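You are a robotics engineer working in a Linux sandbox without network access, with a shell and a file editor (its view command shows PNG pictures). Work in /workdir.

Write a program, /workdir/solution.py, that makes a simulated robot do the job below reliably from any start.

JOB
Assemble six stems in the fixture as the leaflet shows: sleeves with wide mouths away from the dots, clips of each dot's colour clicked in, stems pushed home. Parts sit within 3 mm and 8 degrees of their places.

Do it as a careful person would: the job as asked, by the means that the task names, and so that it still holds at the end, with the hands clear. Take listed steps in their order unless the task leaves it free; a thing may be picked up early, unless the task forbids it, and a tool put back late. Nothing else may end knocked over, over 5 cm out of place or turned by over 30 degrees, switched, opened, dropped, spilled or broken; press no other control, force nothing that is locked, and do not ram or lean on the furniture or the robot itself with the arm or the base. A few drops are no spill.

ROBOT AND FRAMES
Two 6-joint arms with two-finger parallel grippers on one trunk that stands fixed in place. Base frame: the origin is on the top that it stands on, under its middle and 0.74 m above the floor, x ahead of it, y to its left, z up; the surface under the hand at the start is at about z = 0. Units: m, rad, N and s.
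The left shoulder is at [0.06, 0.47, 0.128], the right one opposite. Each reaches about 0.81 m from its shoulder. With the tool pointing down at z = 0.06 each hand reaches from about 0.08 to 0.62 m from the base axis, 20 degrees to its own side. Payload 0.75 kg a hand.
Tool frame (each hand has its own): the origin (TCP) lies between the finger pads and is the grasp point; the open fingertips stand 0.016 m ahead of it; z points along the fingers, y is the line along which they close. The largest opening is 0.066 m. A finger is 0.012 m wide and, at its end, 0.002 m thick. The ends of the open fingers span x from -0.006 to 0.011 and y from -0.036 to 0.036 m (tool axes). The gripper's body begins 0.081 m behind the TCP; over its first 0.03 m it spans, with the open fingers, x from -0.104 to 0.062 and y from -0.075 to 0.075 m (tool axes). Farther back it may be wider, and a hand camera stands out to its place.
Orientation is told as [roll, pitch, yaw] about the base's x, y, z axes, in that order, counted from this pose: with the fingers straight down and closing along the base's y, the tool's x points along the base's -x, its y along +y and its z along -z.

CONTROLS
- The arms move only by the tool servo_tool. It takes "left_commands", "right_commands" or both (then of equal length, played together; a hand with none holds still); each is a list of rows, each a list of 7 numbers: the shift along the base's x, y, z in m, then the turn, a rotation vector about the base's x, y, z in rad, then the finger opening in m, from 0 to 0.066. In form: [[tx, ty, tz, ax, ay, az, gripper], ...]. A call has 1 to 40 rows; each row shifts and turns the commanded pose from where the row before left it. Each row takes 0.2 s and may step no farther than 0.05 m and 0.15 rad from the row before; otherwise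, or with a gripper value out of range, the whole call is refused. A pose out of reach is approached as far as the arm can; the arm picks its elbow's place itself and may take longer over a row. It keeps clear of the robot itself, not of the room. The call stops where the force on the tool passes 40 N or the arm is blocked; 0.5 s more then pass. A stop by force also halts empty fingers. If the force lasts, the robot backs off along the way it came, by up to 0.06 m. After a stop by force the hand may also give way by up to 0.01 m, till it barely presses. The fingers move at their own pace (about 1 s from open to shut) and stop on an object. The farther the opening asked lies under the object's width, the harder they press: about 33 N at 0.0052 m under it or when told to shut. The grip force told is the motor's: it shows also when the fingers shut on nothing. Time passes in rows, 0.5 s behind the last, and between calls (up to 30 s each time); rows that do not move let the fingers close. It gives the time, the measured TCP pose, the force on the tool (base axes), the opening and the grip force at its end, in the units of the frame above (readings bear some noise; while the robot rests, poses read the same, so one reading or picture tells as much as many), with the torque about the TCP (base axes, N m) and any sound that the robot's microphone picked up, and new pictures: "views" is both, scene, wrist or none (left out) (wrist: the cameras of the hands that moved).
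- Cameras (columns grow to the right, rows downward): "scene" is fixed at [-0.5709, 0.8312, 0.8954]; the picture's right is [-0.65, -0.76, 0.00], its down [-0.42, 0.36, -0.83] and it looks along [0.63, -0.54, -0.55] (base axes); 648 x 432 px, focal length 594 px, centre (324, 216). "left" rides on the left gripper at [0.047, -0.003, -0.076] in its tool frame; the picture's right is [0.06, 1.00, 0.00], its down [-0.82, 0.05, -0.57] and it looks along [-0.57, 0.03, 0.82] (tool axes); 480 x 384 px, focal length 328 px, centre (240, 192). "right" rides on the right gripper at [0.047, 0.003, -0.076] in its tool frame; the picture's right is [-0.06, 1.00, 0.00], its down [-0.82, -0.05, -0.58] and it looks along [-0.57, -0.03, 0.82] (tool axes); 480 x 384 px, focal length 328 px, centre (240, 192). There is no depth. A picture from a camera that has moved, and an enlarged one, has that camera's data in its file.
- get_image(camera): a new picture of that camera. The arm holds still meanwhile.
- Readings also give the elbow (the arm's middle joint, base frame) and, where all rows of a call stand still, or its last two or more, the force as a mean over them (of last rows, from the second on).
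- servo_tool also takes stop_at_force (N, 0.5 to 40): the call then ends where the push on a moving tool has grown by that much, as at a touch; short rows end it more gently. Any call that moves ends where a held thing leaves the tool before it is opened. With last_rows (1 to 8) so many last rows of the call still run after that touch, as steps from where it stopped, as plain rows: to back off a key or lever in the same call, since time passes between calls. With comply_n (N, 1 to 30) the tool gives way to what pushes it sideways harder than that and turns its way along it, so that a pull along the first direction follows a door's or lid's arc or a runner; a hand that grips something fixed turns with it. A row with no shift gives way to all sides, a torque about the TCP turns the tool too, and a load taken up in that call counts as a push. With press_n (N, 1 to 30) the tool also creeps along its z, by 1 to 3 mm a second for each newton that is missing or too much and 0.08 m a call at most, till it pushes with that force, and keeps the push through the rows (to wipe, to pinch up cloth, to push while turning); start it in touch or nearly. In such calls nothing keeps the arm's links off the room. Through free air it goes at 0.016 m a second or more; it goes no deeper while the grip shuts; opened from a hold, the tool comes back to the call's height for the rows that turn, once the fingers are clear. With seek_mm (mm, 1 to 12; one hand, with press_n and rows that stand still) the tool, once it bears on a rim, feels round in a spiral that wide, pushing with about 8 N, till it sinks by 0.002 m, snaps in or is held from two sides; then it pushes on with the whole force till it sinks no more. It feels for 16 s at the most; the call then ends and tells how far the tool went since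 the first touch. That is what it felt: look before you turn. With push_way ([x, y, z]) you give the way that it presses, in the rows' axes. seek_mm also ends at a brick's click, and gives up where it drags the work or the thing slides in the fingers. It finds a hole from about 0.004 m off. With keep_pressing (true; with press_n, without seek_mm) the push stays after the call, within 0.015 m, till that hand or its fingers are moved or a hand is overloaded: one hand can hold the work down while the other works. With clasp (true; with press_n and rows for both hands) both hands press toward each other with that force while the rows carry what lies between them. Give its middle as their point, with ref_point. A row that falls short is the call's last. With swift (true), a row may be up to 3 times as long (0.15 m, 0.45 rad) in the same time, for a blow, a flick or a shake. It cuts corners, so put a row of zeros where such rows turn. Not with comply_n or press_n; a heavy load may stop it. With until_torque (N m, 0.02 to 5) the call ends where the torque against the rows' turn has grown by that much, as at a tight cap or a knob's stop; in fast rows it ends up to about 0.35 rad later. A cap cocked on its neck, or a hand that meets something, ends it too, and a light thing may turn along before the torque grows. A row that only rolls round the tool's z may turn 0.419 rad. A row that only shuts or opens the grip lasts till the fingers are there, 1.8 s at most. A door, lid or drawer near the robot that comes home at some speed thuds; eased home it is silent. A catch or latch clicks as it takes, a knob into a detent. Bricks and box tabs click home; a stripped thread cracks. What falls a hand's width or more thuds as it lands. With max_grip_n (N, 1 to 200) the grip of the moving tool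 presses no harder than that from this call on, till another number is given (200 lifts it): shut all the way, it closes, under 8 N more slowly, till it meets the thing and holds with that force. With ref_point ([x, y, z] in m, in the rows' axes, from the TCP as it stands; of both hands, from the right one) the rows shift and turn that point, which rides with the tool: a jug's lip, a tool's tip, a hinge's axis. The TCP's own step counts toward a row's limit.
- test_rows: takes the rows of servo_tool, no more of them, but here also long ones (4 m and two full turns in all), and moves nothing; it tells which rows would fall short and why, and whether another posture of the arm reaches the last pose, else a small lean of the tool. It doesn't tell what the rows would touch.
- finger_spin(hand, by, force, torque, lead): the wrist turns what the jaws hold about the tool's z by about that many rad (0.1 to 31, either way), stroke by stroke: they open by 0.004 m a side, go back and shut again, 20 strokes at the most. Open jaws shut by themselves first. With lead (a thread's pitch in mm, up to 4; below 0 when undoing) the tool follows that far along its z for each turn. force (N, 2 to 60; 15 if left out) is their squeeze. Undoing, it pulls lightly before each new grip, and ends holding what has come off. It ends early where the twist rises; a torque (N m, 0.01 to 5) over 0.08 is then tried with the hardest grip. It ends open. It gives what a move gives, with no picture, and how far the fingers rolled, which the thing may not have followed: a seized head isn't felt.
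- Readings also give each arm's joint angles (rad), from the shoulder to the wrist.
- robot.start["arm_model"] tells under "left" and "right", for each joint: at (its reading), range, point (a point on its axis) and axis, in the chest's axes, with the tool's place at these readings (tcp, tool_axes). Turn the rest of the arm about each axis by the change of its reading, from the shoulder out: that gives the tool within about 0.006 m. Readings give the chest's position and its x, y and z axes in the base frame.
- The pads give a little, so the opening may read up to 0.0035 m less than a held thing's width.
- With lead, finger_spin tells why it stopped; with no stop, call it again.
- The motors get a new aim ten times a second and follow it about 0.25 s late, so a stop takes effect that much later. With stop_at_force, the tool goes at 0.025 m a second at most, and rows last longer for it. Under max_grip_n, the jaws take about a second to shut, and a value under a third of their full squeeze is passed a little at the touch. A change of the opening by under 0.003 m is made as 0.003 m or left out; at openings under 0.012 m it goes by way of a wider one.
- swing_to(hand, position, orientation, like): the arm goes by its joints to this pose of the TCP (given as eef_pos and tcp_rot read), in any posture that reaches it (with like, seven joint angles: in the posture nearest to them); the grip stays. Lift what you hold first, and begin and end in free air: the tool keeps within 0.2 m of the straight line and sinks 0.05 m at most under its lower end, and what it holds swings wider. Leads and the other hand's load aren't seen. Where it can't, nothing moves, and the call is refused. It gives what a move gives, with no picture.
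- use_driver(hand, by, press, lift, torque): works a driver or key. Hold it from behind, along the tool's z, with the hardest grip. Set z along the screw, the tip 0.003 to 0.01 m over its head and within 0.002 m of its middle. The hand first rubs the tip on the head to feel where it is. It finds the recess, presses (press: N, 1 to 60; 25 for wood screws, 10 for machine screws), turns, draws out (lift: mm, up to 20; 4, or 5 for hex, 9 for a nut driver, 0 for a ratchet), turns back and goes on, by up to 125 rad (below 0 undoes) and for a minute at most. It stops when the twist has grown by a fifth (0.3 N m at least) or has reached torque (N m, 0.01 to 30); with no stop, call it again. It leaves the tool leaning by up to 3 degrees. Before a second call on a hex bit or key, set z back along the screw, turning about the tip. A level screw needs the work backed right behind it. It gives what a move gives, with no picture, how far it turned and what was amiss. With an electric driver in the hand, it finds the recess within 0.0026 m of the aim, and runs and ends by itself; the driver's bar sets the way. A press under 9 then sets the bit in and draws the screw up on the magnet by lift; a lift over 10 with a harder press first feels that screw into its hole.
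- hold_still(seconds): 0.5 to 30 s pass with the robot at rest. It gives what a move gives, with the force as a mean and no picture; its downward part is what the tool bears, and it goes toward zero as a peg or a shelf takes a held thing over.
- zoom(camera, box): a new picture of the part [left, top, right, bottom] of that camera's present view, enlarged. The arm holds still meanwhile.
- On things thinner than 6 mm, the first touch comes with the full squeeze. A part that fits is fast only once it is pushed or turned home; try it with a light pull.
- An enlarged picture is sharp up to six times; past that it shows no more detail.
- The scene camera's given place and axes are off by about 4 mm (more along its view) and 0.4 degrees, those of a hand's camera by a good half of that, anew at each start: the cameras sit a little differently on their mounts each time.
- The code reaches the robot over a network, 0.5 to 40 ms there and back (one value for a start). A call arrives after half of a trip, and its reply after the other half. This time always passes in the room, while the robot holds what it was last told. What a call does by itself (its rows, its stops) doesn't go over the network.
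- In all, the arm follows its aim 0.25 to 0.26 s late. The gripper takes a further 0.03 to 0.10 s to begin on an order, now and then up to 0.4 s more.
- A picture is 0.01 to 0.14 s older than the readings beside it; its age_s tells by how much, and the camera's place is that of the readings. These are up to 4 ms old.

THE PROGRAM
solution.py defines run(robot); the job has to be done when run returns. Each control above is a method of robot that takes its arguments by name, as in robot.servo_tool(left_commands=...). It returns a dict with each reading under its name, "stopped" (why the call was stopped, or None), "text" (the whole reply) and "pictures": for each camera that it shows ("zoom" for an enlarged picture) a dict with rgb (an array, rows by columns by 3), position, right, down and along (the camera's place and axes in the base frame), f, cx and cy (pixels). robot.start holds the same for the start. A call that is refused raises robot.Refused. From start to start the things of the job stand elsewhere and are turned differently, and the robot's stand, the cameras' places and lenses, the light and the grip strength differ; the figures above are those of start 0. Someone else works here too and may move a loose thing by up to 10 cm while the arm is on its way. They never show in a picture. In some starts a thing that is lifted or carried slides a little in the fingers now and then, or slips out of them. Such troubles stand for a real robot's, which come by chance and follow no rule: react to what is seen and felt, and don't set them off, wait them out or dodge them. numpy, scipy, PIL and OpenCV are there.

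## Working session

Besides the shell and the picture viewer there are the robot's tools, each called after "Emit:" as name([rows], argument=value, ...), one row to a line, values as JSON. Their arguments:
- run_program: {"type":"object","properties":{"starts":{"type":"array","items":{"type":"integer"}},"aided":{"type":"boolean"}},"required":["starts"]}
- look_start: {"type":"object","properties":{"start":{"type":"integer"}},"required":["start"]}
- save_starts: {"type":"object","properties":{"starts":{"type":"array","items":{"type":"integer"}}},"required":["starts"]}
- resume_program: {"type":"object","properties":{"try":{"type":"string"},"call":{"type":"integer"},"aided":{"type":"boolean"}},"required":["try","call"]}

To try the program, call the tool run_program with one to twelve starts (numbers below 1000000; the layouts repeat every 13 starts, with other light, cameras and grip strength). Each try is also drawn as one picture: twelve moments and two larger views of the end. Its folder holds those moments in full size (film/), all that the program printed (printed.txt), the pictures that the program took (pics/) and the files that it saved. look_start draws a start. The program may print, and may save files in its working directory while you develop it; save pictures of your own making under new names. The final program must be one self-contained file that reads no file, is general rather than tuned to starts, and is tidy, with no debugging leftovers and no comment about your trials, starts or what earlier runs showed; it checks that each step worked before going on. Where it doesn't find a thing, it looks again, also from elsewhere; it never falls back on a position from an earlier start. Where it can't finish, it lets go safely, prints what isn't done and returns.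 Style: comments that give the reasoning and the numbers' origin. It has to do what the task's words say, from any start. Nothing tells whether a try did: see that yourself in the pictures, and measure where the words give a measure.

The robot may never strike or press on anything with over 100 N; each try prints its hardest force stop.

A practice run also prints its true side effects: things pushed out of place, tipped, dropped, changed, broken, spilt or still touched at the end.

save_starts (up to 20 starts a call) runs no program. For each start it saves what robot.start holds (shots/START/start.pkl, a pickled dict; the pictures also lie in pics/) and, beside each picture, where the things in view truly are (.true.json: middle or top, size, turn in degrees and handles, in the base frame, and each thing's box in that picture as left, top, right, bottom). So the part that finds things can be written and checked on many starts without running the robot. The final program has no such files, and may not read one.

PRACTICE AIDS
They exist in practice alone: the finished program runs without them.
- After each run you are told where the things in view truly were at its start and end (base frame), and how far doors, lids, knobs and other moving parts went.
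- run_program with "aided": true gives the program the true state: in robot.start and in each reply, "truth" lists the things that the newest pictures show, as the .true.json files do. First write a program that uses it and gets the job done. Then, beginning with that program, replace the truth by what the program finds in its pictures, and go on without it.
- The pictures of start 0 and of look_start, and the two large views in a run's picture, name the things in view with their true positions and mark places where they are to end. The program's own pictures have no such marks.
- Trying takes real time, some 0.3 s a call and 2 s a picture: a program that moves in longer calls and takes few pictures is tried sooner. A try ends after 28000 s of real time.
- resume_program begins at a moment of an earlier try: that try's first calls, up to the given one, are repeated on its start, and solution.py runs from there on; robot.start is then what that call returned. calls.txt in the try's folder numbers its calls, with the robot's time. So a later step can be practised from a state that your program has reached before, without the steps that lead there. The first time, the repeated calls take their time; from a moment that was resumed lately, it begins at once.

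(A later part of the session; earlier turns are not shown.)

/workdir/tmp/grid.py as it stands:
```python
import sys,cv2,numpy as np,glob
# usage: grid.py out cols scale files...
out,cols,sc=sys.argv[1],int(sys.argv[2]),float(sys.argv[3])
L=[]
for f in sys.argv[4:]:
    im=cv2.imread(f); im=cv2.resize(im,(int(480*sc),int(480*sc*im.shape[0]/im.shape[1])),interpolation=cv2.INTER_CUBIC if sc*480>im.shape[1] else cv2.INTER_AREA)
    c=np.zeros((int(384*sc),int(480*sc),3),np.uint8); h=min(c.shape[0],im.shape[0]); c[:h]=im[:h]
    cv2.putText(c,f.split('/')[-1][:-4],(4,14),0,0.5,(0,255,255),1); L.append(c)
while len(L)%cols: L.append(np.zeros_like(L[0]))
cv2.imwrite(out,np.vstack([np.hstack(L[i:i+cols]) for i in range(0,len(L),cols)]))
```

```bash
cd /workdir; cat tmp/r.sh tmp/ov.sh tmp/sum.sh; ls runs | tail -12; tmp/r.sh 034_start8 92 118 230
```

```text
#!/bin/bash
# usage: r.sh run from to -> moves between those calls
awk -F'[][]' -v a=$2 -v b=$3 '{split($2,x," "); if (x[1]>=a && x[1]<=b) print}' $(ls -d /workdir/runs/$1* | head -1)/log.txt | grep -v "match\|located (0.0\|TRUTH\|known" | cut -c1-${4:-150}
#!/bin/bash
# usage: ov.sh run_dir_glob cols scale n1 n2 ...
r=$(ls -d /workdir/runs/$1* | head -1); c=$2; s=$3; shift 3
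python3 /workdir/tmp/grid.py /workdir/tmp/a.png $c $s $(for n in "$@"; do if [ -f $r/o/$n.jpg ]; then echo $r/o/$n.jpg; elif [ -f $r/$n.jpg ]; then echo $r/$n.jpg; else echo $r/$n.png; fi; done)
#!/bin/bash
# usage: sum.sh run  -> terse account of every start of that run
for d in /workdir/runs/$1_*; do echo "== $(basename $d) $(tail -1 $d/log.txt)"; awk '/ STEP /{st=$4 $5} /MISHAP/{sub(/MISHAP/,""); print "  " st, $0} /SHUNT/{print "  " st, $1, "shunt", $4, $5, $6, $7} /located NONE/{print "  " st, $1, "none", $6}' $d/log.txt | cut -c1-110 | head -${2:-12}; grep -A30 Traceback $d/printed.txt | tail -3; done
027_start8
028_start5
029_start5
030_start5
030_start8
031_start8
032_start8
033_start8
034_start1
034_start3
034_start4
034_start8
[92 184s]   r 4 [ 0.5  1.9 37.6] g42  -> [197.4   5.6  79.7] F [0.0, 0.5, -4.2] w41.8 
[92 184s]   go (-119.6,-2.2,66.1|0.1,0.4,89.9) off [ 1.5  1.1 -3.4]
[93 185s]   r 2 [  2.3 -20.6  22.7] g66  -> [198.3  -9.2 107.7] F [2.5, 9.8, -0.1] w66.0 
[93 185s]   go (-116.7,-16.8,90.0|-0.0,0.8,90.0) off [-0.6  1.1  0.7]
[94 185s]   located (-119.3,0.2,42.9|0.8,-0.4,-89.9) score 0.73 hand (-117.2,-16.0,90.9|-0.2,0.6,89.9)
[94 185s]   TRUE [('sleeve', [196, 3, 43], -90.0, 0)]
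[94 185s] CHECKPOINT clip0 94
[94 185s] STEP clip 0 real 206s
[94 185s]  CHOSE ('red clip', '(-107.7,-239.3,20.0|0.0,0.0,-88.1)', 'right', 0.0, '(-0.7,0.0,-1.3|0.0,-8.0,180.0)', 'square')
[95 188s]   r 7 [  10.9 -234.8   -0.8] g66  -> [ 211.3 -244.1  119.7] F [2.9, 3.5, 1.6] w66.0 
[95 188s]   go (-107.4,-248.6,90.0|0.0,-8.0,91.9) off [ 2.3  1.6 12.6]
[96 188s]   located (-107.6,-239.2,20.0|0.0,0.0,-88.8) score 0.67 hand (-105.3,-247.0,102.0|0.2,-9.1,91.8)
[97 190s]   r 3 [ -4.2   5.9 -60.4] g66  -> [ 207.5 -239.7   65.6] F [0.6, 1.0, 3.2] w66.0 
[97 190s]   go (-107.6,-242.7,48.4|0.0,-8.0,91.2) off [-1.2 -0.8 -0.2]
[98 190s]   located (-107.6,-239.2,20.0|-0.1,0.0,-87.2) score 0.56 hand (-108.8,-243.4,48.3|0.4,-7.6,91.6)
[99 191s]   r 3 [  0.6   3.  -13.8] g24  -> [ 208.9 -236.1   49.7] F [0.9, 0.5, 2.9] w23.6 
[99 191s]   go (-107.6,-240.7,34.5|-0.0,-8.0,92.8) off [ 0.5  0.8 -2.1]
[100 192s]   r 1 [-0.6  0.2 -4.9] g24  -> [ 208.2 -235.9   44.9] F [0.6, 2.0, 3.0] w23.6 
[100 192s]   go (-107.6,-239.8,27.6|-0.0,-8.0,92.8) off [-0.1  0.   0.1]
[101 193s]   r 2 [-0.1  1.3 -9.1] g24  -> [ 208.6 -235.    35.1] F [1.3, 1.4, 3.4] w23.6 
[101 193s]   go (-107.7,-238.5,18.7|-0.0,-8.0,92.8) off [ 0.5 -0.4 -0.7]
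[102 194s]   r 1 [0. 0. 0.] g0  -> [ 207.6 -235.2   34.3] F [2.2, 0.6, 4.2] w10.0 
[103 195s]   r 3 [ 4.5  4.9 25.6] g0  -> [ 208.6 -234.3   53. ] F [0.7, -0.8, -3.7] w10.0 
[103 195s]   go (-108.1,-239.2,33.2|-0.1,-7.9,92.9) off [0.9 1.1 2.6]
[104 196s]   r 4 [ 1.6 -8.9 54.5] g0  -> [ 209.8 -240.4  106.3] F [-0.2, 0.5, -4.4] w10.0 
[104 196s]   go (-107.2,-245.8,90.0|-0.4,-8.2,93.3) off [ 0.7  2.2 -1.2]
[105 198s]   r 7 [-13.5 196.2  -7.7] g0  -> [199.9 -46.8 100.4] F [-1.7, -6.5, -0.1] w10.0 
[105 198s]   go (-117.3,-49.4,87.8|-0.8,-7.5,90.2) off [ 1.7 -2.2 -4.7]
[106 198s]   held (0.3,0.0,2.8|-0.0,-7.9,180.0) -> (2.2,0.3,0.5|0.3,-3.4,-178.3)
[106 198s]   located (-119.3,0.2,42.8|0.9,-0.5,-90.1) score 0.73 hand (-115.6,-51.5,83.3|-0.5,-6.6,89.9)
[107 200s]   r 4 [ -3.9  47.7 -10.6] g0  -> [197.2   1.3  89.1] F [-2.0, -8.1, -0.9] w10.0 
[107 200s]   go (-119.4,-4.8,72.9|-0.6,-2.9,88.3) off [ 1.2  0.3 -0.8]
[108 201s]   r 2 [ -2.7  -3.3 -10.9] g0  -> [195.2   1.3  81. ] F [1.5, 3.0, 2.6] w10.0 
[108 201s]   go (-119.4,-4.8,65.9|-0.6,-2.9,88.3) off [-0.7  0.3 -1.9]
[109 201s]   held (2.2,0.0,0.5|0.0,-3.4,-180.0) -> (2.4,0.1,-1.1|0.9,-4.4,-179.3)
[109 201s]   located (-119.4,0.2,42.8|0.2,-0.5,-90.0) score 0.70 hand (-120.0,-4.4,63.8|-0.8,-2.9,88.4)
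[110 202s]   r 2 [ 3.9 -0.7 11. ] g0  -> [194.5   1.4  81. ] F [2.4, 9.2, -0.2] w10.0 
[110 202s]   go (-119.4,-5.2,63.4|-0.2,-3.2,89.3) off [-1.4  1.1  0.5]
[111 203s]   r 1 [ 1.3 -1.1  0. ] g0  -> [196.2   0.6  82. ] F [2.4, 10.5, -0.1] w10.0 
[111 203s]   go (-119.4,-5.2,63.9|-0.2,-3.2,89.3) off [0.3 0.3 1. ]
[112 204s]   r 3 [ -0.6  -1.3 -17.7] g0  -> [196.2  -0.3  76.7] F [0.3, 1.2, 3.2] w10.0 
[112 204s]   go (-119.4,-5.2,57.9|0.0,-3.4,89.3) off [ 0.3 -0.6  1.7]
[113 205s]   r 1 [-0.5  2.1  9.5] g0  -> [195.5  -1.4  76.6] F [-0.5, -0.6, -1.4] w10.0 
[114 206s]   r 1 [0. 0. 0.] g24  -> [195.6  -1.6  77.1] F [-0.8, -4.3, -1.2] w24.0 
[115 207s]   r 2 [ 0.3  0.1 22.7] g24  -> [195.7  -2.   92.1] F [-0.7, 0.3, -3.1] w24.0 
[115 207s]   go (-119.7,-8.0,74.0|0.1,-2.9,89.2) off [0.  0.3 1. ]
[116 207s]   located (-119.3,0.3,42.8|1.1,-0.5,-90.1) score 0.70 hand (-119.8,-7.7,74.8|0.1,-2.6,89.2)
[116 207s]   located (-119.6,-5.1,57.5|-1.7,-0.2,-90.1) score 0.56 hand (-119.8,-7.4,75.0|0.1,-2.6,89.2)
[116 207s] MISHAP the clip does not lie in its pocket
[118 208s]   r 1 [ 0.1 -0.7 15.1] g24  -> [195.9  -2.2 106.4] F [0.2, 0.5, -4.0] w24.0 
[118 208s]   go (-119.8,-8.0,90.0|0.1,-2.6,89.2) off [ 0.1  0.5 -0.8]
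[118 208s]  CHOSE ('red clip', '(-119.6,-5.1,57.5|-1.7,-0.2,-90.1)', 'right', 0.0, '(-0.7,0.0,-1.3|0.0,-8.0,180.0)', 'square')
```

```bash
cd /workdir; cat tmp/crop.py; tmp/ov.sh 034_start8 2 0.6 98 106 109 116; grep "match clip" runs/034_start8/log.txt | grep "pic106\|pic109\|pic116"; grep "TRUTH" runs/034_start8/log.txt | head -1 | cut -c1-900
```

```text
import sys,pickle,cv2,numpy as np,glob
# usage: crop.py run name halfmm n1 n2 ... -> tmp/a.png ; raw crops round the last match of that name
run=glob.glob('/workdir/runs/'+sys.argv[1]+'*')[0]; name=sys.argv[2]; half=float(sys.argv[3]); L=[]
for n in sys.argv[4:]:
    d=pickle.load(open(f'{run}/o/{n}.pkl','rb')); im=cv2.imdecode(d['png'],1)[...,::-1]
    m=max([m for m in d['ms'] if m['name']==name],key=lambda m:m['score']); p=m['pose'][:3,3]; f=d['data']['f']
    c=p[:2]/p[2]*f+[d['data']['cx']-.5,d['data']['cy']-.5]; h=half/p[2]*f; s=150/h
    M=np.array([[s,0,150-s*c[0]],[0,s,150-s*c[1]]]); t=cv2.warpAffine(cv2.convertScaleAbs(im,alpha=1.3),M,(300,300),flags=cv2.INTER_CUBIC)
    cv2.putText(t,n,(4,14),0,0.5,(0,255,255),1); L.append(t)
cols=min(4,len(L))
while len(L)%cols: L.append(np.zeros_like(L[0]))
cv2.imwrite('/workdir/tmp/a.png',np.vstack([np.hstack(L[i:i+cols]) for i in range(0,len(L),cols)]))
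[106 198s]    match clip pic106 score 0.48 n 55 d [-2.2 -0.3 -2.1  0.4  4.5  1.7] wh 0.59 m 0.132 0.06s
[106 198s]    match clip pic106 score 0.00 n 90 d [  7.9  -0.1 -13.8  -0.6 -11.2  -8.6] wh 0.96 m 9.9e-10 0.06s
[109 201s]    match clip pic109 score 0.46 n 52 d [ 0.4 -0.  -0.2  0.4  0.4 -0. ] wh 0.55 m 0.127 0.05s
[109 201s]    match clip pic109 score 0.48 n 54 d [-0.3 -0.1 -1.5  1.  -0.9  0.7] wh 0.57 m 0.14 0.02s
[116 207s]    match clip pic116 score 0.56 n 94 d [ 2.9 -0.1 -1.2 -2.8  0.2 -0. ] wh 1.00 m 0.166 0.04s
[116 207s]    match clip pic116 score 0.45 n 93 d [-0.6  0.5 -0.   0.6  5.   3.5] wh 1.00 m 0.087 0.03s
[117 207s] TRUTH [('gresle', [124, -53, 13], -92.0, 0), ('oraste', [63, 258, 6], 161.0, 1), ('gresle', [513, -408, 13], 169.0, 0), ('oraste', [483, 341, 6], 94.0, 1), ('gresle', [196, 3, 43], -90.0, 0), ('oraste', [258, 307, 6], 86.0, 1), ('gresle', [412, -297, 13], -10.0, 0), ('oraste', [352, 381, 6], -80.0, 1), ('gresle', [365, -173, 13], 132.0, 0), ('oraste', [242, 121, 6], -167.0, 1), ('gresle', [-14, -213, 13], -111.0, 0), ('oraste', [421, 288, 6], -90.0, 1), ('redcli', [206, -198, 20], -87.0, 0), ('blucli', [210, -274, 20], -87.0, 0), ('redcli', [195, -3, 57], -92.0, 15), ('cliboa', [211, -293, 8], -87.0, 0)]
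```

View /workdir/tmp/a.png

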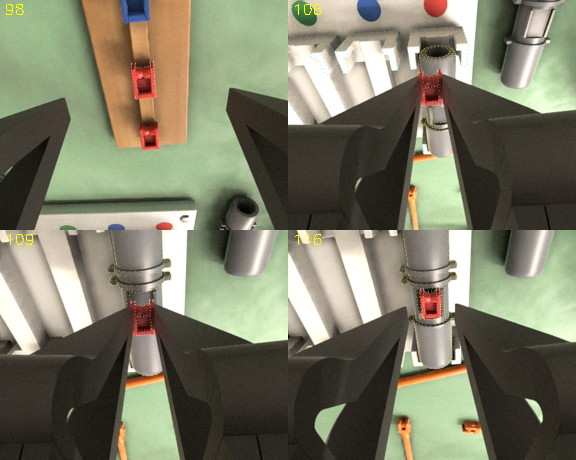

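```bash
cd /workdir; tmp/r.sh 034_start8 118 128 200; grep "match clip" runs/034_start8/log.txt | grep "pic120\|pic121\|pic122\|pic123\|pic124\|pic125\|pic126" | sort -k14 -g -r | awk '{print}' | grep -v "score 0.00" | cut -c1-130 | head -20
```

```text
[118 208s]   r 1 [ 0.1 -0.7 15.1] g24  -> [195.9  -2.2 106.4] F [0.2, 0.5, -4.0] w24.0 
[118 208s]   go (-119.8,-8.0,90.0|0.1,-2.6,89.2) off [ 0.1  0.5 -0.8]
[118 208s]  CHOSE ('red clip', '(-119.6,-5.1,57.5|-1.7,-0.2,-90.1)', 'right', 0.0, '(-0.7,0.0,-1.3|0.0,-8.0,180.0)', 'square')
[119 209s]   r 2 [ 1.9 -6.3 -4. ] g66  -> [199.7  -4.9 108. ] F [2.5, 9.5, -0.9] w65.6 
[119 209s]   go (-118.7,-9.0,90.0|1.7,-7.8,89.7) off [2.6 0.2 0.8]
[120 209s]   located (-119.6,-5.8,57.6|4.1,-3.9,-93.8) score 0.52 hand (-116.1,-8.9,90.8|1.6,-7.8,89.6)
[121 214s]   r 2 [ -9.3   6.6 -11.1] g66  -> [188.4  -2.1 104.7] F [-2.4, -7.7, -0.5] w65.6 
[121 214s]   go (-121.7,-7.2,86.1|-4.1,-4.0,86.7) off [-4.4 -0.3  1.1]
[122 214s]   located (-119.8,-5.3,58.0|18.4,-0.6,-93.0) score 0.60 hand (-126.1,-7.5,87.1|-3.9,-4.2,87.4)
[122 214s]  CHOSE ('red clip', '(-119.8,-5.3,58.0|18.4,-0.6,-93.0)', 'right', 3.8, '(0.0,-0.7,-1.9|20.0,0.0,180.0)', 'SHUNT')
[123 215s]   r 2 [12.1  2.4  2.2] g66  -> [201.8  -0.4 106.3] F [-2.3, -8.0, -1.8] w65.6 
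[123 215s]   go (-118.8,-5.0,90.0|1.6,0.6,87.0) off [ 4.5 -1.6 -0.6]
[124 215s]   located (-119.3,-5.5,59.3|2.9,1.8,-90.6) score 0.66 hand (-114.3,-6.6,89.2|1.4,0.4,86.5)
[124 215s]  CHOSE ('red clip', '(-119.3,-5.5,59.3|2.9,1.8,-90.6)', 'right', 0.4, '(-1.4,0.0,-0.6|0.0,-16.0,180.0)', 'square')
[125 221s]   r 4 [ -9.5 -14.3   8.5] g66  -> [194.6 -11.9 108.8] F [2.2, 7.6, -0.3] w65.6 
[125 221s]   go (-121.0,-14.2,90.0|-3.1,-17.8,90.2) off [1.6 0.4 1.2]
[126 221s]   located NONE score 0.37 hand (-119.4,-13.8,91.2|-3.0,-17.4,89.6)
[127 227s]   r 9 [ 38.  -55.2 143.5] g66  -> [229.2 -63.  260. ] F [-3.2, -8.8, -4.6] w65.6 
[127 227s]   go (-84.1,-81.3,241.2|0.0,15.0,120.0) off [1.5 9.8 2.5]
[128 227s]  CHOSE ('red clip', '(-109.0,-201.2,20.0|0.0,0.0,-87.3)', 'right', 0.0, '(-0.7,0.0,-1.3|0.0,-8.0,180.0)', 'square')
[126 221s]    match clip pic126 score 0.17 n 73 d [-1.7  1.   2.5 16.9  5.2 -0.2] wh 1.00 m 0.00544 0.14s
[122 214s]    match clip pic122 score 0.60 n 91 d [-0.5 -0.2  0.5 14.3  3.5  0.2] wh 1.00 m 0.221 0.06s
[1249 2118s]    match clip pic1249 score 0.29 n 85 d [-3.9 -1.9  4.4 13.3  0.3 -0.4] wh 0.96 m 0.00854 0.05s
[1249 2118s]    match clip pic1249 score 0.40 n 62 d [-1.6  2.4 -1.2 12.1 -0.2 -0.4] wh 0.79 m 0.0262 0.05s
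[126 221s]    match clip pic126 score 0.19 n 70 d [-3.   4.4  0.4 11.8 -0.5 -1.8] wh 1.00 m 0.00603 0.12s
[1249 2118s]    match clip pic1249 score 0.25 n 75 d [-1.6  1.  -5.5  8.7 -0.1 -0.4] wh 0.99 m 0.01 0.05s
[120 209s]    match clip pic120 score 0.35 n 70 d [-1.5  1.1  3.2  8.7 -5.9  0.4] wh 1.00 m 0.0184 0.13s
[124 215s]    match clip pic124 score 0.28 n 74 d [-1.   1.2  3.6  8.2 -2.3  4. ] wh 1.00 m 0.00876 0.29s
[1249 2118s]    match clip pic1249 score 0.48 n 79 d [ 2.  -2.6  7.5 -0.3  1.3 -0.2] wh 0.95 m 0.0393 0.05s
[126 221s]    match clip pic126 score 0.24 n 61 d [-3.3  4.6 -3.   5.9 -1.3  1. ] wh 1.00 m 0.00692 0.11s
[126 221s]    match clip pic126 score 0.21 n 83 d [ 1.  -0.7  5.9  1.4  1.5  6.1] wh 1.00 m 0.029 0.12s
[1249 2118s]    match clip pic1249 score 0.19 n 83 d [ 4.9  2.2  5.1 -3.3 -0.5  0.1] wh 0.98 m 0.00295 0.05s
[126 221s]    match clip pic126 score 0.25 n 64 d [ 3.1 -1.9  5.  19.6  1.5 -0.6] wh 1.00 m 0.00808 0.11s
[120 209s]    match clip pic120 score 0.22 n 51 d [ 1.8  6.   4.6  0.3  0.1 -6. ] wh 1.00 m 0.0032 0.12s
[1249 2118s]    match clip pic1249 score 0.28 n 87 d [ -0.7   4.    4.3   0.6 -12.4  -0.2] wh 1.00 m 0.00512 0.05s
[120 209s]    match clip pic120 score 0.23 n 77 d [ 1.3  0.3  4.3  1.5 -4.2  0.7] wh 1.00 m 0.0224 0.20s
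[124 215s]    match clip pic124 score 0.38 n 68 d [ 2.8 -0.3  4.2  2.8  5.4 -2.6] wh 1.00 m 0.0238 0.13s
[120 209s]    match clip pic120 score 0.48 n 90 d [ 0.1 -1.   4.1 -0.7 -5.2  5.1] wh 1.00 m 0.0831 0.15s
[120 209s]    match clip pic120 score 0.18 n 65 d [-2.3  0.8  0.3  3.7  1.9 -4.8] wh 1.00 m 0.0103 0.14s
[126 221s]    match clip pic126 score 0.20 n 86 d [ 2.5  0.3  3.6 -3.9 11.3 -2.8] wh 1.00 m 0.00256 0.14s
```

```bash
cd /workdir; grep -h "held (" runs/03[04]_*/log.txt | grep -c . ; for r in 030_start5 030_start8 034_start1 034_start3 034_start4; do echo == $r; awk '/STEP/{st=$4} st=="clip" && (/held \(/ || /MISHAP/ || /STEP/ || (/located/ && /,5[4-9]\.[0-9]\|/ && !/located \(0/)) {print}' runs/$r/log.txt | cut -c1-110 | sed 's/hand.*//' | head -36; done
```

```text
112
== 030_start5
[94 155s] STEP clip 0 real 123s
[106 172s]   held (-1.1,-0.0,-0.3|-0.0,-16.2,-180.0) -> (-0.0,0.3,-2.7|0.9,-15.3,-178.4)
[109 174s]   held (-0.0,0.3,-2.7|0.9,-15.3,-178.4) -> (-0.4,0.3,-2.9|0.0,-15.6,-178.9)
[114 178s]   located (-120.1,-4.0,57.6|-1.2,3.6,-90.5) score 0.74 
[291 407s] STEP clip 1 real 265s
[303 424s]   held (1.0,0.0,0.2|0.0,7.9,-180.0) -> (0.1,-0.2,2.0|0.6,8.6,178.8)
[306 427s]   held (0.1,-0.2,2.0|0.6,8.6,178.8) -> (-0.1,-0.1,1.6|-1.3,7.1,177.8)
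[313 432s]   located (-71.8,-3.2,58.9|0.6,-4.8,-88.9) score 0.71 
[322 440s] STEP clip 2 real 284s
[375 516s]   held (0.7,0.0,1.3|0.0,0.2,-180.0) -> (1.5,0.4,0.3|-3.5,-0.4,-178.5)
[378 519s]   held (1.5,0.4,0.3|-3.5,-0.4,-178.5) -> (1.0,0.5,0.2|-3.3,-0.1,-179.1)
[384 524s]   located (-23.8,-3.3,57.6|-3.8,4.0,-90.6) score 0.70 
[392 532s] STEP clip 3 real 336s
[404 544s]   held (-0.2,-0.0,1.0|-0.0,0.2,-180.0) -> (0.6,-0.6,-0.8|2.1,-2.1,177.3)
[407 547s]   held (0.6,-0.6,-0.8|2.1,-2.1,177.3) -> (0.1,-0.6,-0.7|2.5,-1.9,177.3)
[412 551s]   located (23.9,-3.3,58.0|3.4,1.6,-88.5) score 0.74 
[420 560s] STEP clip 4 real 352s
[486 680s] MISHAP no green clip can be taken
[557 804s] MISHAP no green clip can be taken
[593 862s]   held (0.6,-0.0,0.9|0.0,-8.1,-0.0) -> (0.9,-0.0,1.2|-0.1,-11.4,-1.0)
[596 865s]   held (0.9,-0.0,1.2|-0.1,-11.4,-1.0) -> (0.4,0.2,0.9|-0.4,-10.7,-2.0)
[602 870s]   located (71.3,-2.5,58.7|-1.9,-1.5,-88.2) score 0.57 
[610 878s] STEP clip 5 real 523s
[622 892s]   held (-0.5,-0.0,0.4|-0.0,-7.9,0.0) -> (-0.3,0.0,-1.7|-1.0,-3.5,-0.8)
[622 892s] MISHAP the right arm can't reach
[626 894s]   held (-0.3,0.0,-1.7|-1.0,-3.5,-0.8) -> (-0.8,0.1,-3.4|2.2,-3.1,-1.2)
[626 894s] MISHAP the right arm can't reach
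[629 898s] MISHAP the right arm was stopped
[667 941s]   held (-0.3,0.0,1.1|-0.0,-16.2,180.0) -> (0.1,0.4,0.2|-1.9,-16.1,-179.1)
[670 944s]   held (0.1,0.4,0.2|-1.9,-16.1,-179.1) -> (0.3,0.1,0.1|-1.9,-19.3,-177.9)
[676 949s]   located (120.0,-3.5,57.8|1.2,-2.9,-91.5) score 0.67 
== 030_start8
== 034_start1
[90 170s] STEP clip 0 real 175s
[102 183s]   held (0.8,-0.0,3.3|0.0,0.3,180.0) -> NONE
[102 183s] MISHAP the red clip can't be made out between the fingers
[105 184s]   held (0.8,-0.0,3.3|0.0,0.3,180.0) -> (1.7,-0.5,1.5|-0.3,-5.7,178.3)
[108 187s]   held (1.7,-0.0,1.5|-0.0,-5.7,180.0) -> (2.0,0.1,1.5|-0.2,-6.8,-178.5)
[117 195s]   located (-119.2,-4.0,58.7|-2.7,0.3,-91.8) score 0.79 
[327 472s] STEP clip 1 real 346s
[340 490s]   held (-0.2,-0.0,3.6|0.0,-0.1,-180.0) -> (0.9,0.1,2.5|0.5,-2.5,-178.1)
[343 493s]   held (0.9,0.0,2.5|0.0,-2.5,-180.0) -> (0.8,-0.1,2.3|-0.7,-5.3,-179.7)
[350 500s]   located (-71.7,-3.8,58.3|-1.0,1.0,-90.3) score 0.77 
[358 507s] STEP clip 2 real 362s
[370 523s]   held (0.6,0.0,2.5|-0.0,-0.1,0.0) -> (1.2,-0.1,2.0|0.0,-30.0,0.5)
[373 527s]   held (1.2,0.0,2.0|0.0,-30.0,0.0) -> NONE
[373 527s] MISHAP the green clip can't be made out between the fingers
[377 529s]   held (1.2,0.0,2.0|0.0,-30.0,0.0) -> NONE
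[377 529s] MISHAP the green clip can't be made out between the fingers
[402 555s]   held (0.7,-0.0,2.2|-0.0,0.1,-0.0) -> (4.9,-0.9,-8.5|-0.3,0.7,-0.6)
[405 558s]   held (4.9,-0.0,-8.5|-0.0,0.7,-0.0) -> (4.9,-0.1,-8.4|-0.5,1.1,0.0)
[412 564s]   located (-23.1,-1.1,57.9|1.1,6.9,-94.6) score 0.51 
[412 564s] MISHAP the clip does not lie in its pocket
[430 598s] MISHAP the green clip has slipped out
[449 627s]   held (0.3,0.0,2.7|0.0,-0.0,0.0) -> (0.8,-0.3,0.6|-0.0,-2.1,0.3)
[452 630s]   held (0.8,0.0,0.6|-0.0,-2.1,0.0) -> (0.8,-0.3,0.6|-0.4,-1.7,-0.5)
[458 635s]   located (-24.1,-2.8,58.5|2.2,-3.0,-90.6) score 0.77 
[465 642s] STEP clip 3 real 445s
[477 656s]   held (-0.1,0.0,2.1|-0.0,-8.4,0.0) -> (-0.2,-0.2,3.3|-0.3,-12.7,0.6)
[480 659s]   held (-0.2,0.0,3.3|-0.0,-12.7,0.0) -> (-0.1,0.0,3.2|0.1,-12.1,-0.0)
[488 666s]   located (24.9,-3.0,58.8|3.2,-4.3,-90.7) score 0.78 
[496 674s] STEP clip 4 real 461s
[915 1391s] MISHAP no green clip can be taken
[1337 2100s] MISHAP no green clip can be taken
[1758 2833s] MISHAP no green clip can be taken
[2179 3570s] MISHAP no green clip can be taken
[2601 4294s] MISHAP no green clip can be taken
[3022 5005s] MISHAP no green clip can be taken
[3022 5005s] MISHAP bay 5 can't be finished
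== 034_start3
[93 183s] STEP clip 0 real 197s
[107 203s]   held (2.8,-0.0,5.0|-0.0,-7.4,180.0) -> (3.4,0.3,4.8|0.7,-10.0,178.8)
[110 206s]   held (3.4,-0.0,4.8|0.0,-10.1,180.0) -> (3.2,0.3,4.8|0.2,-10.3,179.6)
[116 210s]   located (-119.7,-3.7,58.1|-2.2,2.8,-92.0) score 0.70 
[379 532s] STEP clip 1 real 392s
[380 540s] MISHAP the right arm was stopped
[383 543s] MISHAP the right arm was stopped
[386 546s] MISHAP the right arm was stopped
[389 549s] MISHAP the right arm was stopped
[393 552s] MISHAP the right arm was stopped
[396 556s] MISHAP the right arm was stopped
[396 556s] MISHAP bay 2 can't be finished
== 034_start4
[104 194s] STEP clip 0 real 215s
[116 211s]   held (-0.1,-0.0,2.8|-0.0,0.3,-180.0) -> (-0.8,-0.4,3.8|3.8,-0.2,177.9)
[119 214s]   held (-0.8,0.0,3.8|0.0,-0.2,180.0) -> (-0.5,-0.4,3.1|0.5,-0.1,178.7)
[127 220s]   located (-119.7,-3.2,57.9|-1.6,-1.4,-88.7) score 0.73 
[351 511s] STEP clip 1 real 388s
[363 528s]   held (1.2,0.0,2.2|0.0,8.1,-180.0) -> (1.4,0.3,0.6|0.1,10.1,-178.7)
[366 531s]   held (1.4,0.0,0.6|0.0,10.1,-180.0) -> (1.5,-0.1,1.2|0.1,10.9,179.7)
[372 536s]   located (-71.3,-3.5,58.9|-1.0,-0.6,-90.4) score 0.79 
[381 545s] STEP clip 2 real 404s
[416 584s]   held (0.6,-0.0,3.1|0.0,0.2,180.0) -> (1.3,-0.2,2.6|-1.1,2.1,178.7)
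[419 587s]   held (1.3,-0.0,2.6|-0.0,2.1,180.0) -> NONE
[419 587s] MISHAP the green clip can't be made out between the fingers
[423 590s]   held (1.3,-0.0,2.6|-0.0,2.1,180.0) -> (1.5,0.3,2.1|-0.2,1.3,-177.6)
[426 593s]   held (1.5,0.0,2.1|-0.0,1.3,-180.0) -> (0.9,-0.0,2.0|-0.7,1.4,178.1)
[434 600s]   located (-23.7,-3.8,58.3|4.1,-2.5,-88.5) score 0.76 
[441 606s] STEP clip 3 real 437s
[453 619s]   held (1.9,0.0,3.4|-0.0,0.4,-180.0) -> (2.0,-0.4,2.4|-0.4,-2.0,178.3)
[456 622s]   held (2.0,-0.0,2.4|-0.0,-2.0,180.0) -> (1.9,-0.3,2.4|-0.4,-2.3,178.5)
[463 628s]   located (24.4,-3.7,58.0|-0.9,0.7,-89.6) score 0.76 
[472 637s] STEP clip 4 real 452s
[503 676s]   held (-0.2,0.0,1.3|-0.0,-7.9,-0.0) -> (1.6,-0.1,-3.3|-1.0,-8.4,-1.9)
[506 679s]   held (1.6,-0.0,-3.3|-0.0,-8.4,-0.0) -> (1.2,-0.4,-3.4|0.2,-8.6,-0.3)
[516 687s]   located (72.1,-3.1,58.5|2.8,-1.1,-89.9) score 0.73 
[524 696s] STEP clip 5 real 481s
[536 710s]   held (0.9,-0.0,2.1|-0.0,-15.9,-0.0) -> (1.0,-0.0,1.3|0.3,-17.8,-0.8)
[539 713s]   held (1.0,-0.0,1.3|0.0,-17.8,-0.0) -> (0.9,-0.2,1.4|0.8,-17.3,-1.9)
[547 720s]   located (120.9,-2.4,58.7|3.2,-3.2,-90.8) score 0.77 
```

```bash
cd /workdir; python3 tmp/crop.py 034_start1 clip 16 102 105 370 373 377 402 405 412; cp tmp/a.png tmp/b.png; python3 tmp/crop.py 034_start4 clip 16 416 419 503 506; python3 -c "
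import cv2,numpy as np
cv2.imwrite('tmp/a.png',np.vstack([cv2.imread('tmp/b.png'),cv2.imread('tmp/a.png')]))"; grep "match clip" runs/034_start1/log.txt | grep "pic102 \|pic370 \|pic373 \|pic377 \|pic402 \|pic405 \|pic412 " | cut -c1-120;  grep "match clip" runs/034_start4/log.txt | grep "pic419 \|pic503 " | cut -c1-120; grep TRUTH runs/034_start1/log.txt | grep "^\[37\|^\[41" | grep -o "('grecli[^)]*)"
```

```text
[102 183s]    match clip pic102 score 0.20 n 65 d [ 0.4  1.9  0.6 -0.8 -2.3 -0.1] wh 0.69 m 0.0184 0.04s
[102 183s]    match clip pic102 score 0.05 n 76 d [-14.5   0.   -1.5  -0.2 -16.    1. ] wh 0.78 m 3.22e-05 0.05s
[370 523s]    match clip pic370 score 0.40 n 51 d [ 1.8 -0.1 -3.2  0.7 -2.9 -0.4] wh 0.54 m 0.0228 0.03s
[370 523s]    match clip pic370 score 0.49 n 55 d [  0.6  -0.1  -0.5   0.2 -29.9   0.5] wh 0.57 m 0.0341 0.06s
[373 527s]    match clip pic373 score 0.23 n 57 d [ 0.   0.2  0.  -0.2 -1.  -0.5] wh 0.59 m 0.0072 0.03s
[373 527s]    match clip pic373 score 0.23 n 50 d [ 0.   0.4 -0.   1.3 -3.6 -0.3] wh 0.55 m 0.00723 0.02s
[377 529s]    match clip pic377 score 0.22 n 56 d [ 0.1 -0.1  0.2 -0.1 -0.6  1.2] wh 0.58 m 0.00546 0.03s
[377 529s]    match clip pic377 score 0.22 n 55 d [ 0.1 -0.   0.9  1.2 -1.1  1.4] wh 0.57 m 0.00553 0.04s
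[402 555s]    match clip pic402 score 0.47 n 53 d [ 0.6 -0.  -1.4 -0.4 -2.6 -0.6] wh 0.62 m 0.0461 0.03s
[402 555s]    match clip pic402 score 0.50 n 59 d [  4.2  -0.9 -10.7  -0.3   0.7  -0.6] wh 0.63 m 0.0666 0.07s
[405 558s]    match clip pic405 score 0.64 n 57 d [ 0.  -0.1  0.1 -0.5  0.4  0. ] wh 0.66 m 0.142 0.04s
[405 558s]    match clip pic405 score 0.58 n 59 d [ 0.1 -0.1  0.6  5.2  0.7 -5.7] wh 0.63 m 0.101 0.03s
[412 564s]    match clip pic412 score 0.51 n 93 d [-2.8  0.3 -0.6  1.4  7.1 -4.6] wh 1.00 m 0.106 0.05s
[412 564s]    match clip pic412 score 0.23 n 94 d [ 0.1 -0.1  0.1  1.1 -9.  -2.3] wh 1.00 m 0.00619 0.03s
[419 587s]    match clip pic419 score 0.38 n 50 d [ 0.6 -0.3 -0.2  0.2 -0.5  0.4] wh 0.53 m 0.0287 0.03s
[419 587s]    match clip pic419 score 0.37 n 53 d [ 0.7 -0.5 -0.2 -4.8 -0.3  2.7] wh 0.58 m 0.0258 0.03s
[503 676s]    match clip pic503 score 0.47 n 66 d [ 0.1 -0.1 -1.5 -0.4 -1.9 -0.7] wh 0.73 m 0.0506 0.04s
[503 676s]    match clip pic503 score 0.49 n 67 d [ 1.2 -0.1 -4.9 -1.3 -0.5 -1.8] wh 0.67 m 0.0574 0.07s
('grecli', [236, -335, 20], -92.0, 0)
('grecli', [236, -335, 20], -92.0, 0)
('grecli', [236, -335, 20], -92.0, 0)
```

View /workdir/tmp/a.png

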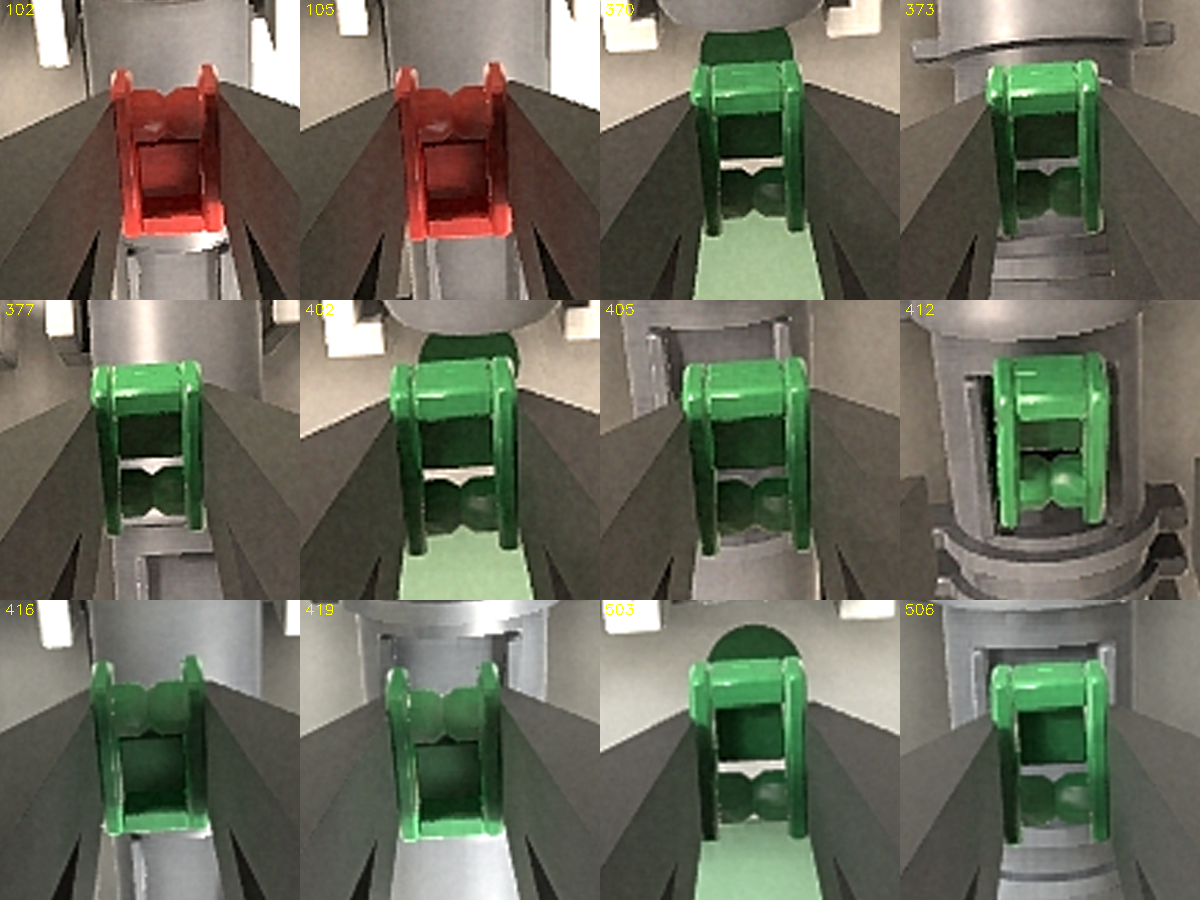

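```bash
cd /workdir; tmp/r.sh 034_start3 370 386 220; grep PREPARED runs/034_start3/log.txt | cut -c1-900
```

```text
[370 523s]   r 3 [-5.3  3.3  2. ] g0  -> [485.6  -7.7  69.1] F [11.7, 9.0, 0.7] w27.9 
[370 523s]   go (119.8,-0.0,55.3|-0.9,23.0,-90.4) off [ 1.   0.3 -4. ]
[371 524s]   r 2 [-0.8 -0.2 -5. ] g0  -> [483.9  -7.7  64.8] F [12.8, 11.0, -0.2] w27.9 
[371 524s]   go (119.8,-0.0,46.3|-1.0,22.7,-90.4) off [-0.9  0.3  0.7]
[372 525s]   r 4 [ 1.4  6.3 -9.6] g0  -> [485.9  -3.3  68.7] F [-2.7, -3.0, 0.9] w27.9 
[372 525s]   go (119.8,6.5,46.3|-0.9,23.0,-90.4) off [ 1.3 -1.7  4.6]
[373 527s]   r 5 [ 3.1 -3.6  5.2] g0  -> [484.5  -4.2  61.1] F [11.7, 11.3, -0.9] w27.9 
[373 527s]   go (119.8,6.2,42.0|-0.9,26.0,-90.5) off [-0.6 -1.8  1.6]
[374 528s]   r 4 [ 0.9 -0.2 -4.8] g0  -> [485.4  -4.4  56.2] F [11.8, 10.1, 0.0] w27.9 
[374 528s]   go (119.8,5.9,37.2|-0.9,29.0,-90.5) off [-0.1 -1.1  1.9]
[375 529s]   r 1 [-1.7  1.2 -3.5] g0  -> [485.4  -5.2  56.4] F [0.6, 0.1, -0.8] w27.9 
[376 530s]   r 1 [0. 0. 0.] g42  -> [483.8  -5.3  56.7] F [-5.7, -4.2, -1.9] w41.8 
[377 531s]   r 4 [  0.1 -18.3  30.9] g42  -> [483.  -19.2  81.5] F [7.3, 6.6, -2.6] w41.8 
[377 531s]   go (118.8,-10.7,65.8|-1.6,29.1,-90.2) off [-1.7  0.8 -1.4]
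[378 532s]   r 2 [ 3.9  4.6 16.6] g66  -> [486.3 -17.3 113.9] F [-9.7, -8.2, -1.2] w66.0 
[378 532s]   go (119.5,-6.4,90.0|-2.2,29.1,-89.6) off [ 1.3 -1.2  6.8]
[379 532s]   located (119.7,-0.4,42.1|1.3,-0.5,-90.1) score 0.64 hand (121.2,-7.2,97.1|-1.8,29.5,-89.8)
[379 532s]   TRUE [('sleeve', [485, 2, 43], -90.0, 0)]
[379 532s] CHECKPOINT clip1 379
[379 532s] STEP clip 1 real 392s
[379 532s]  CHOSE ('blue clip', '(-212.0,-307.6,20.0|0.0,0.0,-70.7)', 'right', 4.5, '(-2.0,0.0,-0.0|0.0,-23.0,180.0)', 'square')
[380 540s]   r 28 [-324.7 -318.1    4.5] g66  -> [ 173.6 -327.4  118.4] F [-1.7, -3.1, -1.8] w66.0 {'stopped': 'stopped in row 28 (right hand): the arm was blocked (upper arm on something outside); the commanded pose is 
[380 540s] MISHAP the right arm was stopped
[382 541s]   r 1 [0. 0. 0.] g66  -> [ 173.8 -327.3  118.5] F [-2.2, -3.4, -1.8] w66.0 {'hardest press of base, trunk or arm so far': '34 N', 'text': ['hardest press of base, trunk or arm so far: 34 N']}
[382 541s]   go (-193.7,-329.4,99.4|6.7,-20.2,104.5) off [0.2 0.1 0.1]
[382 541s]  CHOSE ('blue clip', '(-212.0,-307.6,20.0|0.0,0.0,-70.7)', 'right', 4.5, '(-2.0,0.0,-0.0|0.0,-23.0,180.0)', 'square')
[383 543s]   r 2 [-11.5  -6.7  -9.8] g66  -> [ 169.5 -329.8  109. ] F [-2.2, -2.5, -2.2] w66.0 {'stopped': 'stopped in row 2 (right hand): the arm was blocked (upper arm on something outside); the commanded pose is now t
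[383 543s] MISHAP the right arm was stopped
[385 544s]   r 1 [0. 0. 0.] g66  -> [ 169.7 -329.7  109.3] F [-1.9, -1.5, -1.4] w66.0 {'hardest press of base, trunk or arm so far': '34 N', 'text': ['hardest press of base, trunk or arm so far: 34 N']}
[385 544s]   go (-197.7,-331.5,90.0|5.4,-21.2,106.0) off [0.2 0.1 0.3]
[385 544s]  CHOSE ('blue clip', '(-212.0,-307.6,20.0|0.0,0.0,-70.7)', 'right', 4.5, '(-2.0,0.0,-0.0|0.0,-23.0,180.0)', 'square')
[386 546s]   r 2 [-7.6 -4.6 -0.4] g66  -> [ 166.1 -335.3  101.1] F [2.7, -0.9, -4.5] w66.0 {'stopped': 'stopped in row 2 (right hand): the arm was blocked (upper arm on something outside); the commanded pose is now the m
[386 546s] MISHAP the right arm was stopped
[67 142s] PREPARED rbgbgr 18 (366.0,-1.8,0.2|0.0,0.0,-0.0) (362.4,1.0,-0.3|0.0,0.0,0.3) [('sl', 2, -254, 12, 0.51), ('sl', -79, -463, 12, 0.33), ('re', -248, -200, 20, 0.72), ('re', -235, -236, 20, 0.67), ('bl', -222, -272, 20, 0.75), ('sl', 77, -268, 12, 0.55), ('sl', 139, -418, 12, 0.5), ('sl', 269, -300, 12, 0.46), ('sl', 42, -403, 12, 0.5), ('gr', -187, -381, 20, 0.59), ('gr', -199, -343, 20, 0.62), ('bl', -212, -308, 20, 0.66), ('st', 15, 221, 6, 0.79), ('st', -40, 271, 6, 0.77), ('st', -97, 214, 6, 0.69), ('st', 278, 336, 6, 0.84), ('st', 84, 330, 6, 0.82), ('st', -260, 289, 6, 0.51)]
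```

```bash
cd /workdir; tmp/r.sh 034_start3 195 218 170 | grep -v "  [rl] " ; echo; tmp/r.sh 034_start3 323 360 170 | grep -v "  [rl] "
```

```text
[195 303s]   go (2.5,-254.1,20.9|-0.2,0.1,70.4) off [0.8 1.8 0.7]
[196 304s]   go (3.1,-252.2,90.0|-0.2,-0.0,70.5) off [ 0.3  1.9 -1.3]
[197 306s]   go (-69.5,-42.0,85.2|-0.0,6.1,90.0) off [ 2.7  1.4 -3.2]
[198 306s]   held (1.9,0.0,7.6|-0.0,0.1,-180.0) -> (1.9,0.1,7.8|0.4,-0.7,-179.9)
[199 308s]   go (-72.0,-6.6,61.9|0.4,5.3,89.9) off [ 0.2  1.  -0.9]
[200 309s]   go (-72.0,-6.6,51.9|0.4,5.3,89.9) off [-1.  -1.8 -2.2]
[201 310s]   go (-72.0,-6.6,49.7|0.2,5.2,89.9) off [-0.5 -0.9 -0.4]
[202 311s]   go (-72.0,-6.6,42.9|0.2,5.2,89.9) off [0.3 0.3 1.8]
[203 312s]   go (-72.0,-0.1,42.9|0.4,5.3,89.9) off [ 1.3 -1.4  2.1]
[204 314s]   go (-72.0,-0.2,38.3|0.4,2.3,89.9) off [ 1.4 -1.2  2.1]
[205 315s]   go (-72.0,-0.3,33.2|0.5,-0.7,89.9) off [ 0.8 -0.9  4.6]
[205 315s] MISHAP the sleeve is caught on the posts
[207 316s]   go (-70.8,-1.6,90.0|0.4,-0.5,89.6) off [ 2.6  3.2 -2.6]
[208 317s]   go (-69.1,-42.5,84.9|0.4,5.3,89.9) off [-1.8 -0.1 -0. ]
[209 317s]   held (1.9,0.0,7.8|0.0,-0.7,-180.0) -> (1.8,0.1,7.8|0.5,-0.6,-179.9)
[210 319s]   go (-72.0,-6.5,61.9|0.4,5.4,89.9) off [ 0.7 -2.2  2.4]
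[211 320s]   go (-72.0,-6.5,51.9|0.4,5.4,89.9) off [ 1.6  1.1 -0.1]
[212 321s]   go (-72.0,-6.5,51.9|0.7,5.7,89.9) off [ 0.  -1.9 -2.4]
[213 322s]   go (-72.0,-6.5,49.5|0.6,6.0,89.9) off [-0.2 -0.4 -0.7]
[214 323s]   go (-72.0,-6.5,42.9|0.6,6.0,89.9) off [0.1 2.8 2.3]
[215 324s]   go (-72.0,-0.0,42.9|0.4,5.4,89.9) off [-0.1 -1.1  0.4]
[216 326s]   go (-72.0,-0.1,38.3|0.5,2.4,89.9) off [-0.8 -0.9 -2. ]
[217 327s]   go (-72.0,-0.2,33.2|0.5,-0.6,89.9) off [-1.  -0.6  2.1]

[323 467s]   go (212.3,-334.0,9.0|0.0,30.0,-76.5) off [-0.7 -0.7  0.8]
[325 469s]   go (211.2,-334.8,24.6|0.0,29.8,-76.4) off [ 0.2  0.5 -0.1]
[326 471s]   go (220.1,-371.0,90.0|0.2,29.9,-76.3) off [ 4.5 -0.6  3.8]
[327 473s]   go (117.5,-66.6,88.2|0.0,23.8,-90.0) off [ 1.2  3.2 -3.9]
[328 473s]   held (1.0,-0.0,5.1|-0.0,-29.8,-0.0) -> (1.0,0.0,4.9|0.5,-29.7,0.3)
[329 475s]   go (119.9,-1.1,65.4|-0.7,23.7,-90.6) off [-0.5 -4.2 -1.4]
[330 476s]   go (119.9,-1.1,55.4|-0.7,23.7,-90.6) off [1.7 0.4 0.2]
[331 478s]   go (119.9,-1.1,46.4|-1.1,23.7,-90.6) off [-0.8 -0.2 -2.8]
[332 479s]   go (119.9,5.4,46.4|-0.7,23.7,-90.6) off [ 2.  -1.3  1.4]
[333 480s]   go (119.9,5.1,42.1|-0.7,26.7,-90.7) off [ 2.4 -1.   4.4]
[334 482s]   go (119.9,4.8,37.2|-0.8,29.7,-90.7) off [ 4.  -1.2  8.5]
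[334 482s] MISHAP the sleeve is caught on the posts
[336 483s]   go (124.4,-21.7,90.0|-0.8,29.8,-90.5) off [0.6 6.4 0.2]
[337 485s]   go (117.8,-66.5,88.4|-0.7,23.7,-90.6) off [ 1.1 -0.9  4.3]
[338 485s]   held (1.0,0.0,4.9|0.0,-29.7,0.0) -> (0.9,0.0,5.1|0.5,-29.4,0.4)
[339 487s]   go (119.9,-1.2,65.2|-0.7,23.4,-90.7) off [-1.6 -1.4 -0.7]
[340 488s]   go (119.9,-1.2,55.2|-0.7,23.4,-90.7) off [ 0.4 -0.9 -3.6]
[341 489s]   go (119.9,-1.2,46.2|-1.1,23.3,-90.7) off [ 0.8 -0.5  1.6]
[342 491s]   go (119.9,5.3,46.2|-0.7,23.4,-90.7) off [ 3.1 -0.7  2.7]
[343 492s]   go (119.9,5.0,41.8|-0.8,26.4,-90.7) off [ 2.9 -1.   3.9]
[344 493s]   go (119.9,4.8,37.0|-0.8,29.4,-90.7) off [ 3.8 -0.9  8.1]
[344 493s] MISHAP the sleeve is caught on the posts
[346 495s]   go (123.8,-21.8,90.0|-0.3,29.7,-90.5) off [1.2 6.2 1. ]
[347 497s]   go (126.6,-236.3,90.0|-0.8,29.4,-89.7) off [ 3.9 -1.9  8.9]
[348 499s]   go (125.4,-200.2,25.9|-0.8,29.4,-89.7) off [-2.   1.4 -0.2]
[349 500s]   go (125.0,-190.4,17.0|-0.8,29.4,-89.7) off [-0.4 -1.1  1.3]
[350 501s]   go (125.0,-190.4,12.0|-0.8,29.4,-89.7) off [ 1.1  1.4 -0.1]
[351 502s]   go (125.0,-190.4,9.0|-1.1,29.0,-89.7) off [-1.3  0.9 -0.4]
[354 505s]   go (124.1,-204.9,34.6|-1.4,28.8,-89.7) off [-3.3  1.9 -0.9]
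[354 505s]  CHOSE ('sleeve', '(125.2,-193.7,12.5|0.0,0.0,-89.0)', 'right', 0.0, '(-3.9,0.0,-3.5|0.0,30.0,0.0)', 'square')
[355 506s]   go (122.8,-233.6,90.0|-1.7,28.6,-89.8) off [4.8 0.1 3.1]
[356 506s]   located (122.9,-193.8,12.5|0.3,-0.2,-88.7) score 0.61 hand (127.7,-233.6,93.4|-1.9,28.8,-90.2)
[357 509s]   go (123.3,-204.9,35.0|0.0,30.0,-88.7) off [-1.3 -0.  -2.1]
[358 509s]   located (123.3,-193.2,12.4|0.3,-0.1,-88.7) score 0.60 hand (122.0,-204.9,33.5|-0.1,30.2,-88.6)
[359 510s]   go (123.5,-197.3,22.9|0.0,30.0,-88.7) off [0.9 0.3 0.2]
[360 511s]   go (123.4,-193.8,16.8|0.0,30.0,-88.7) off [-0.3 -2.2 -2.5]
```

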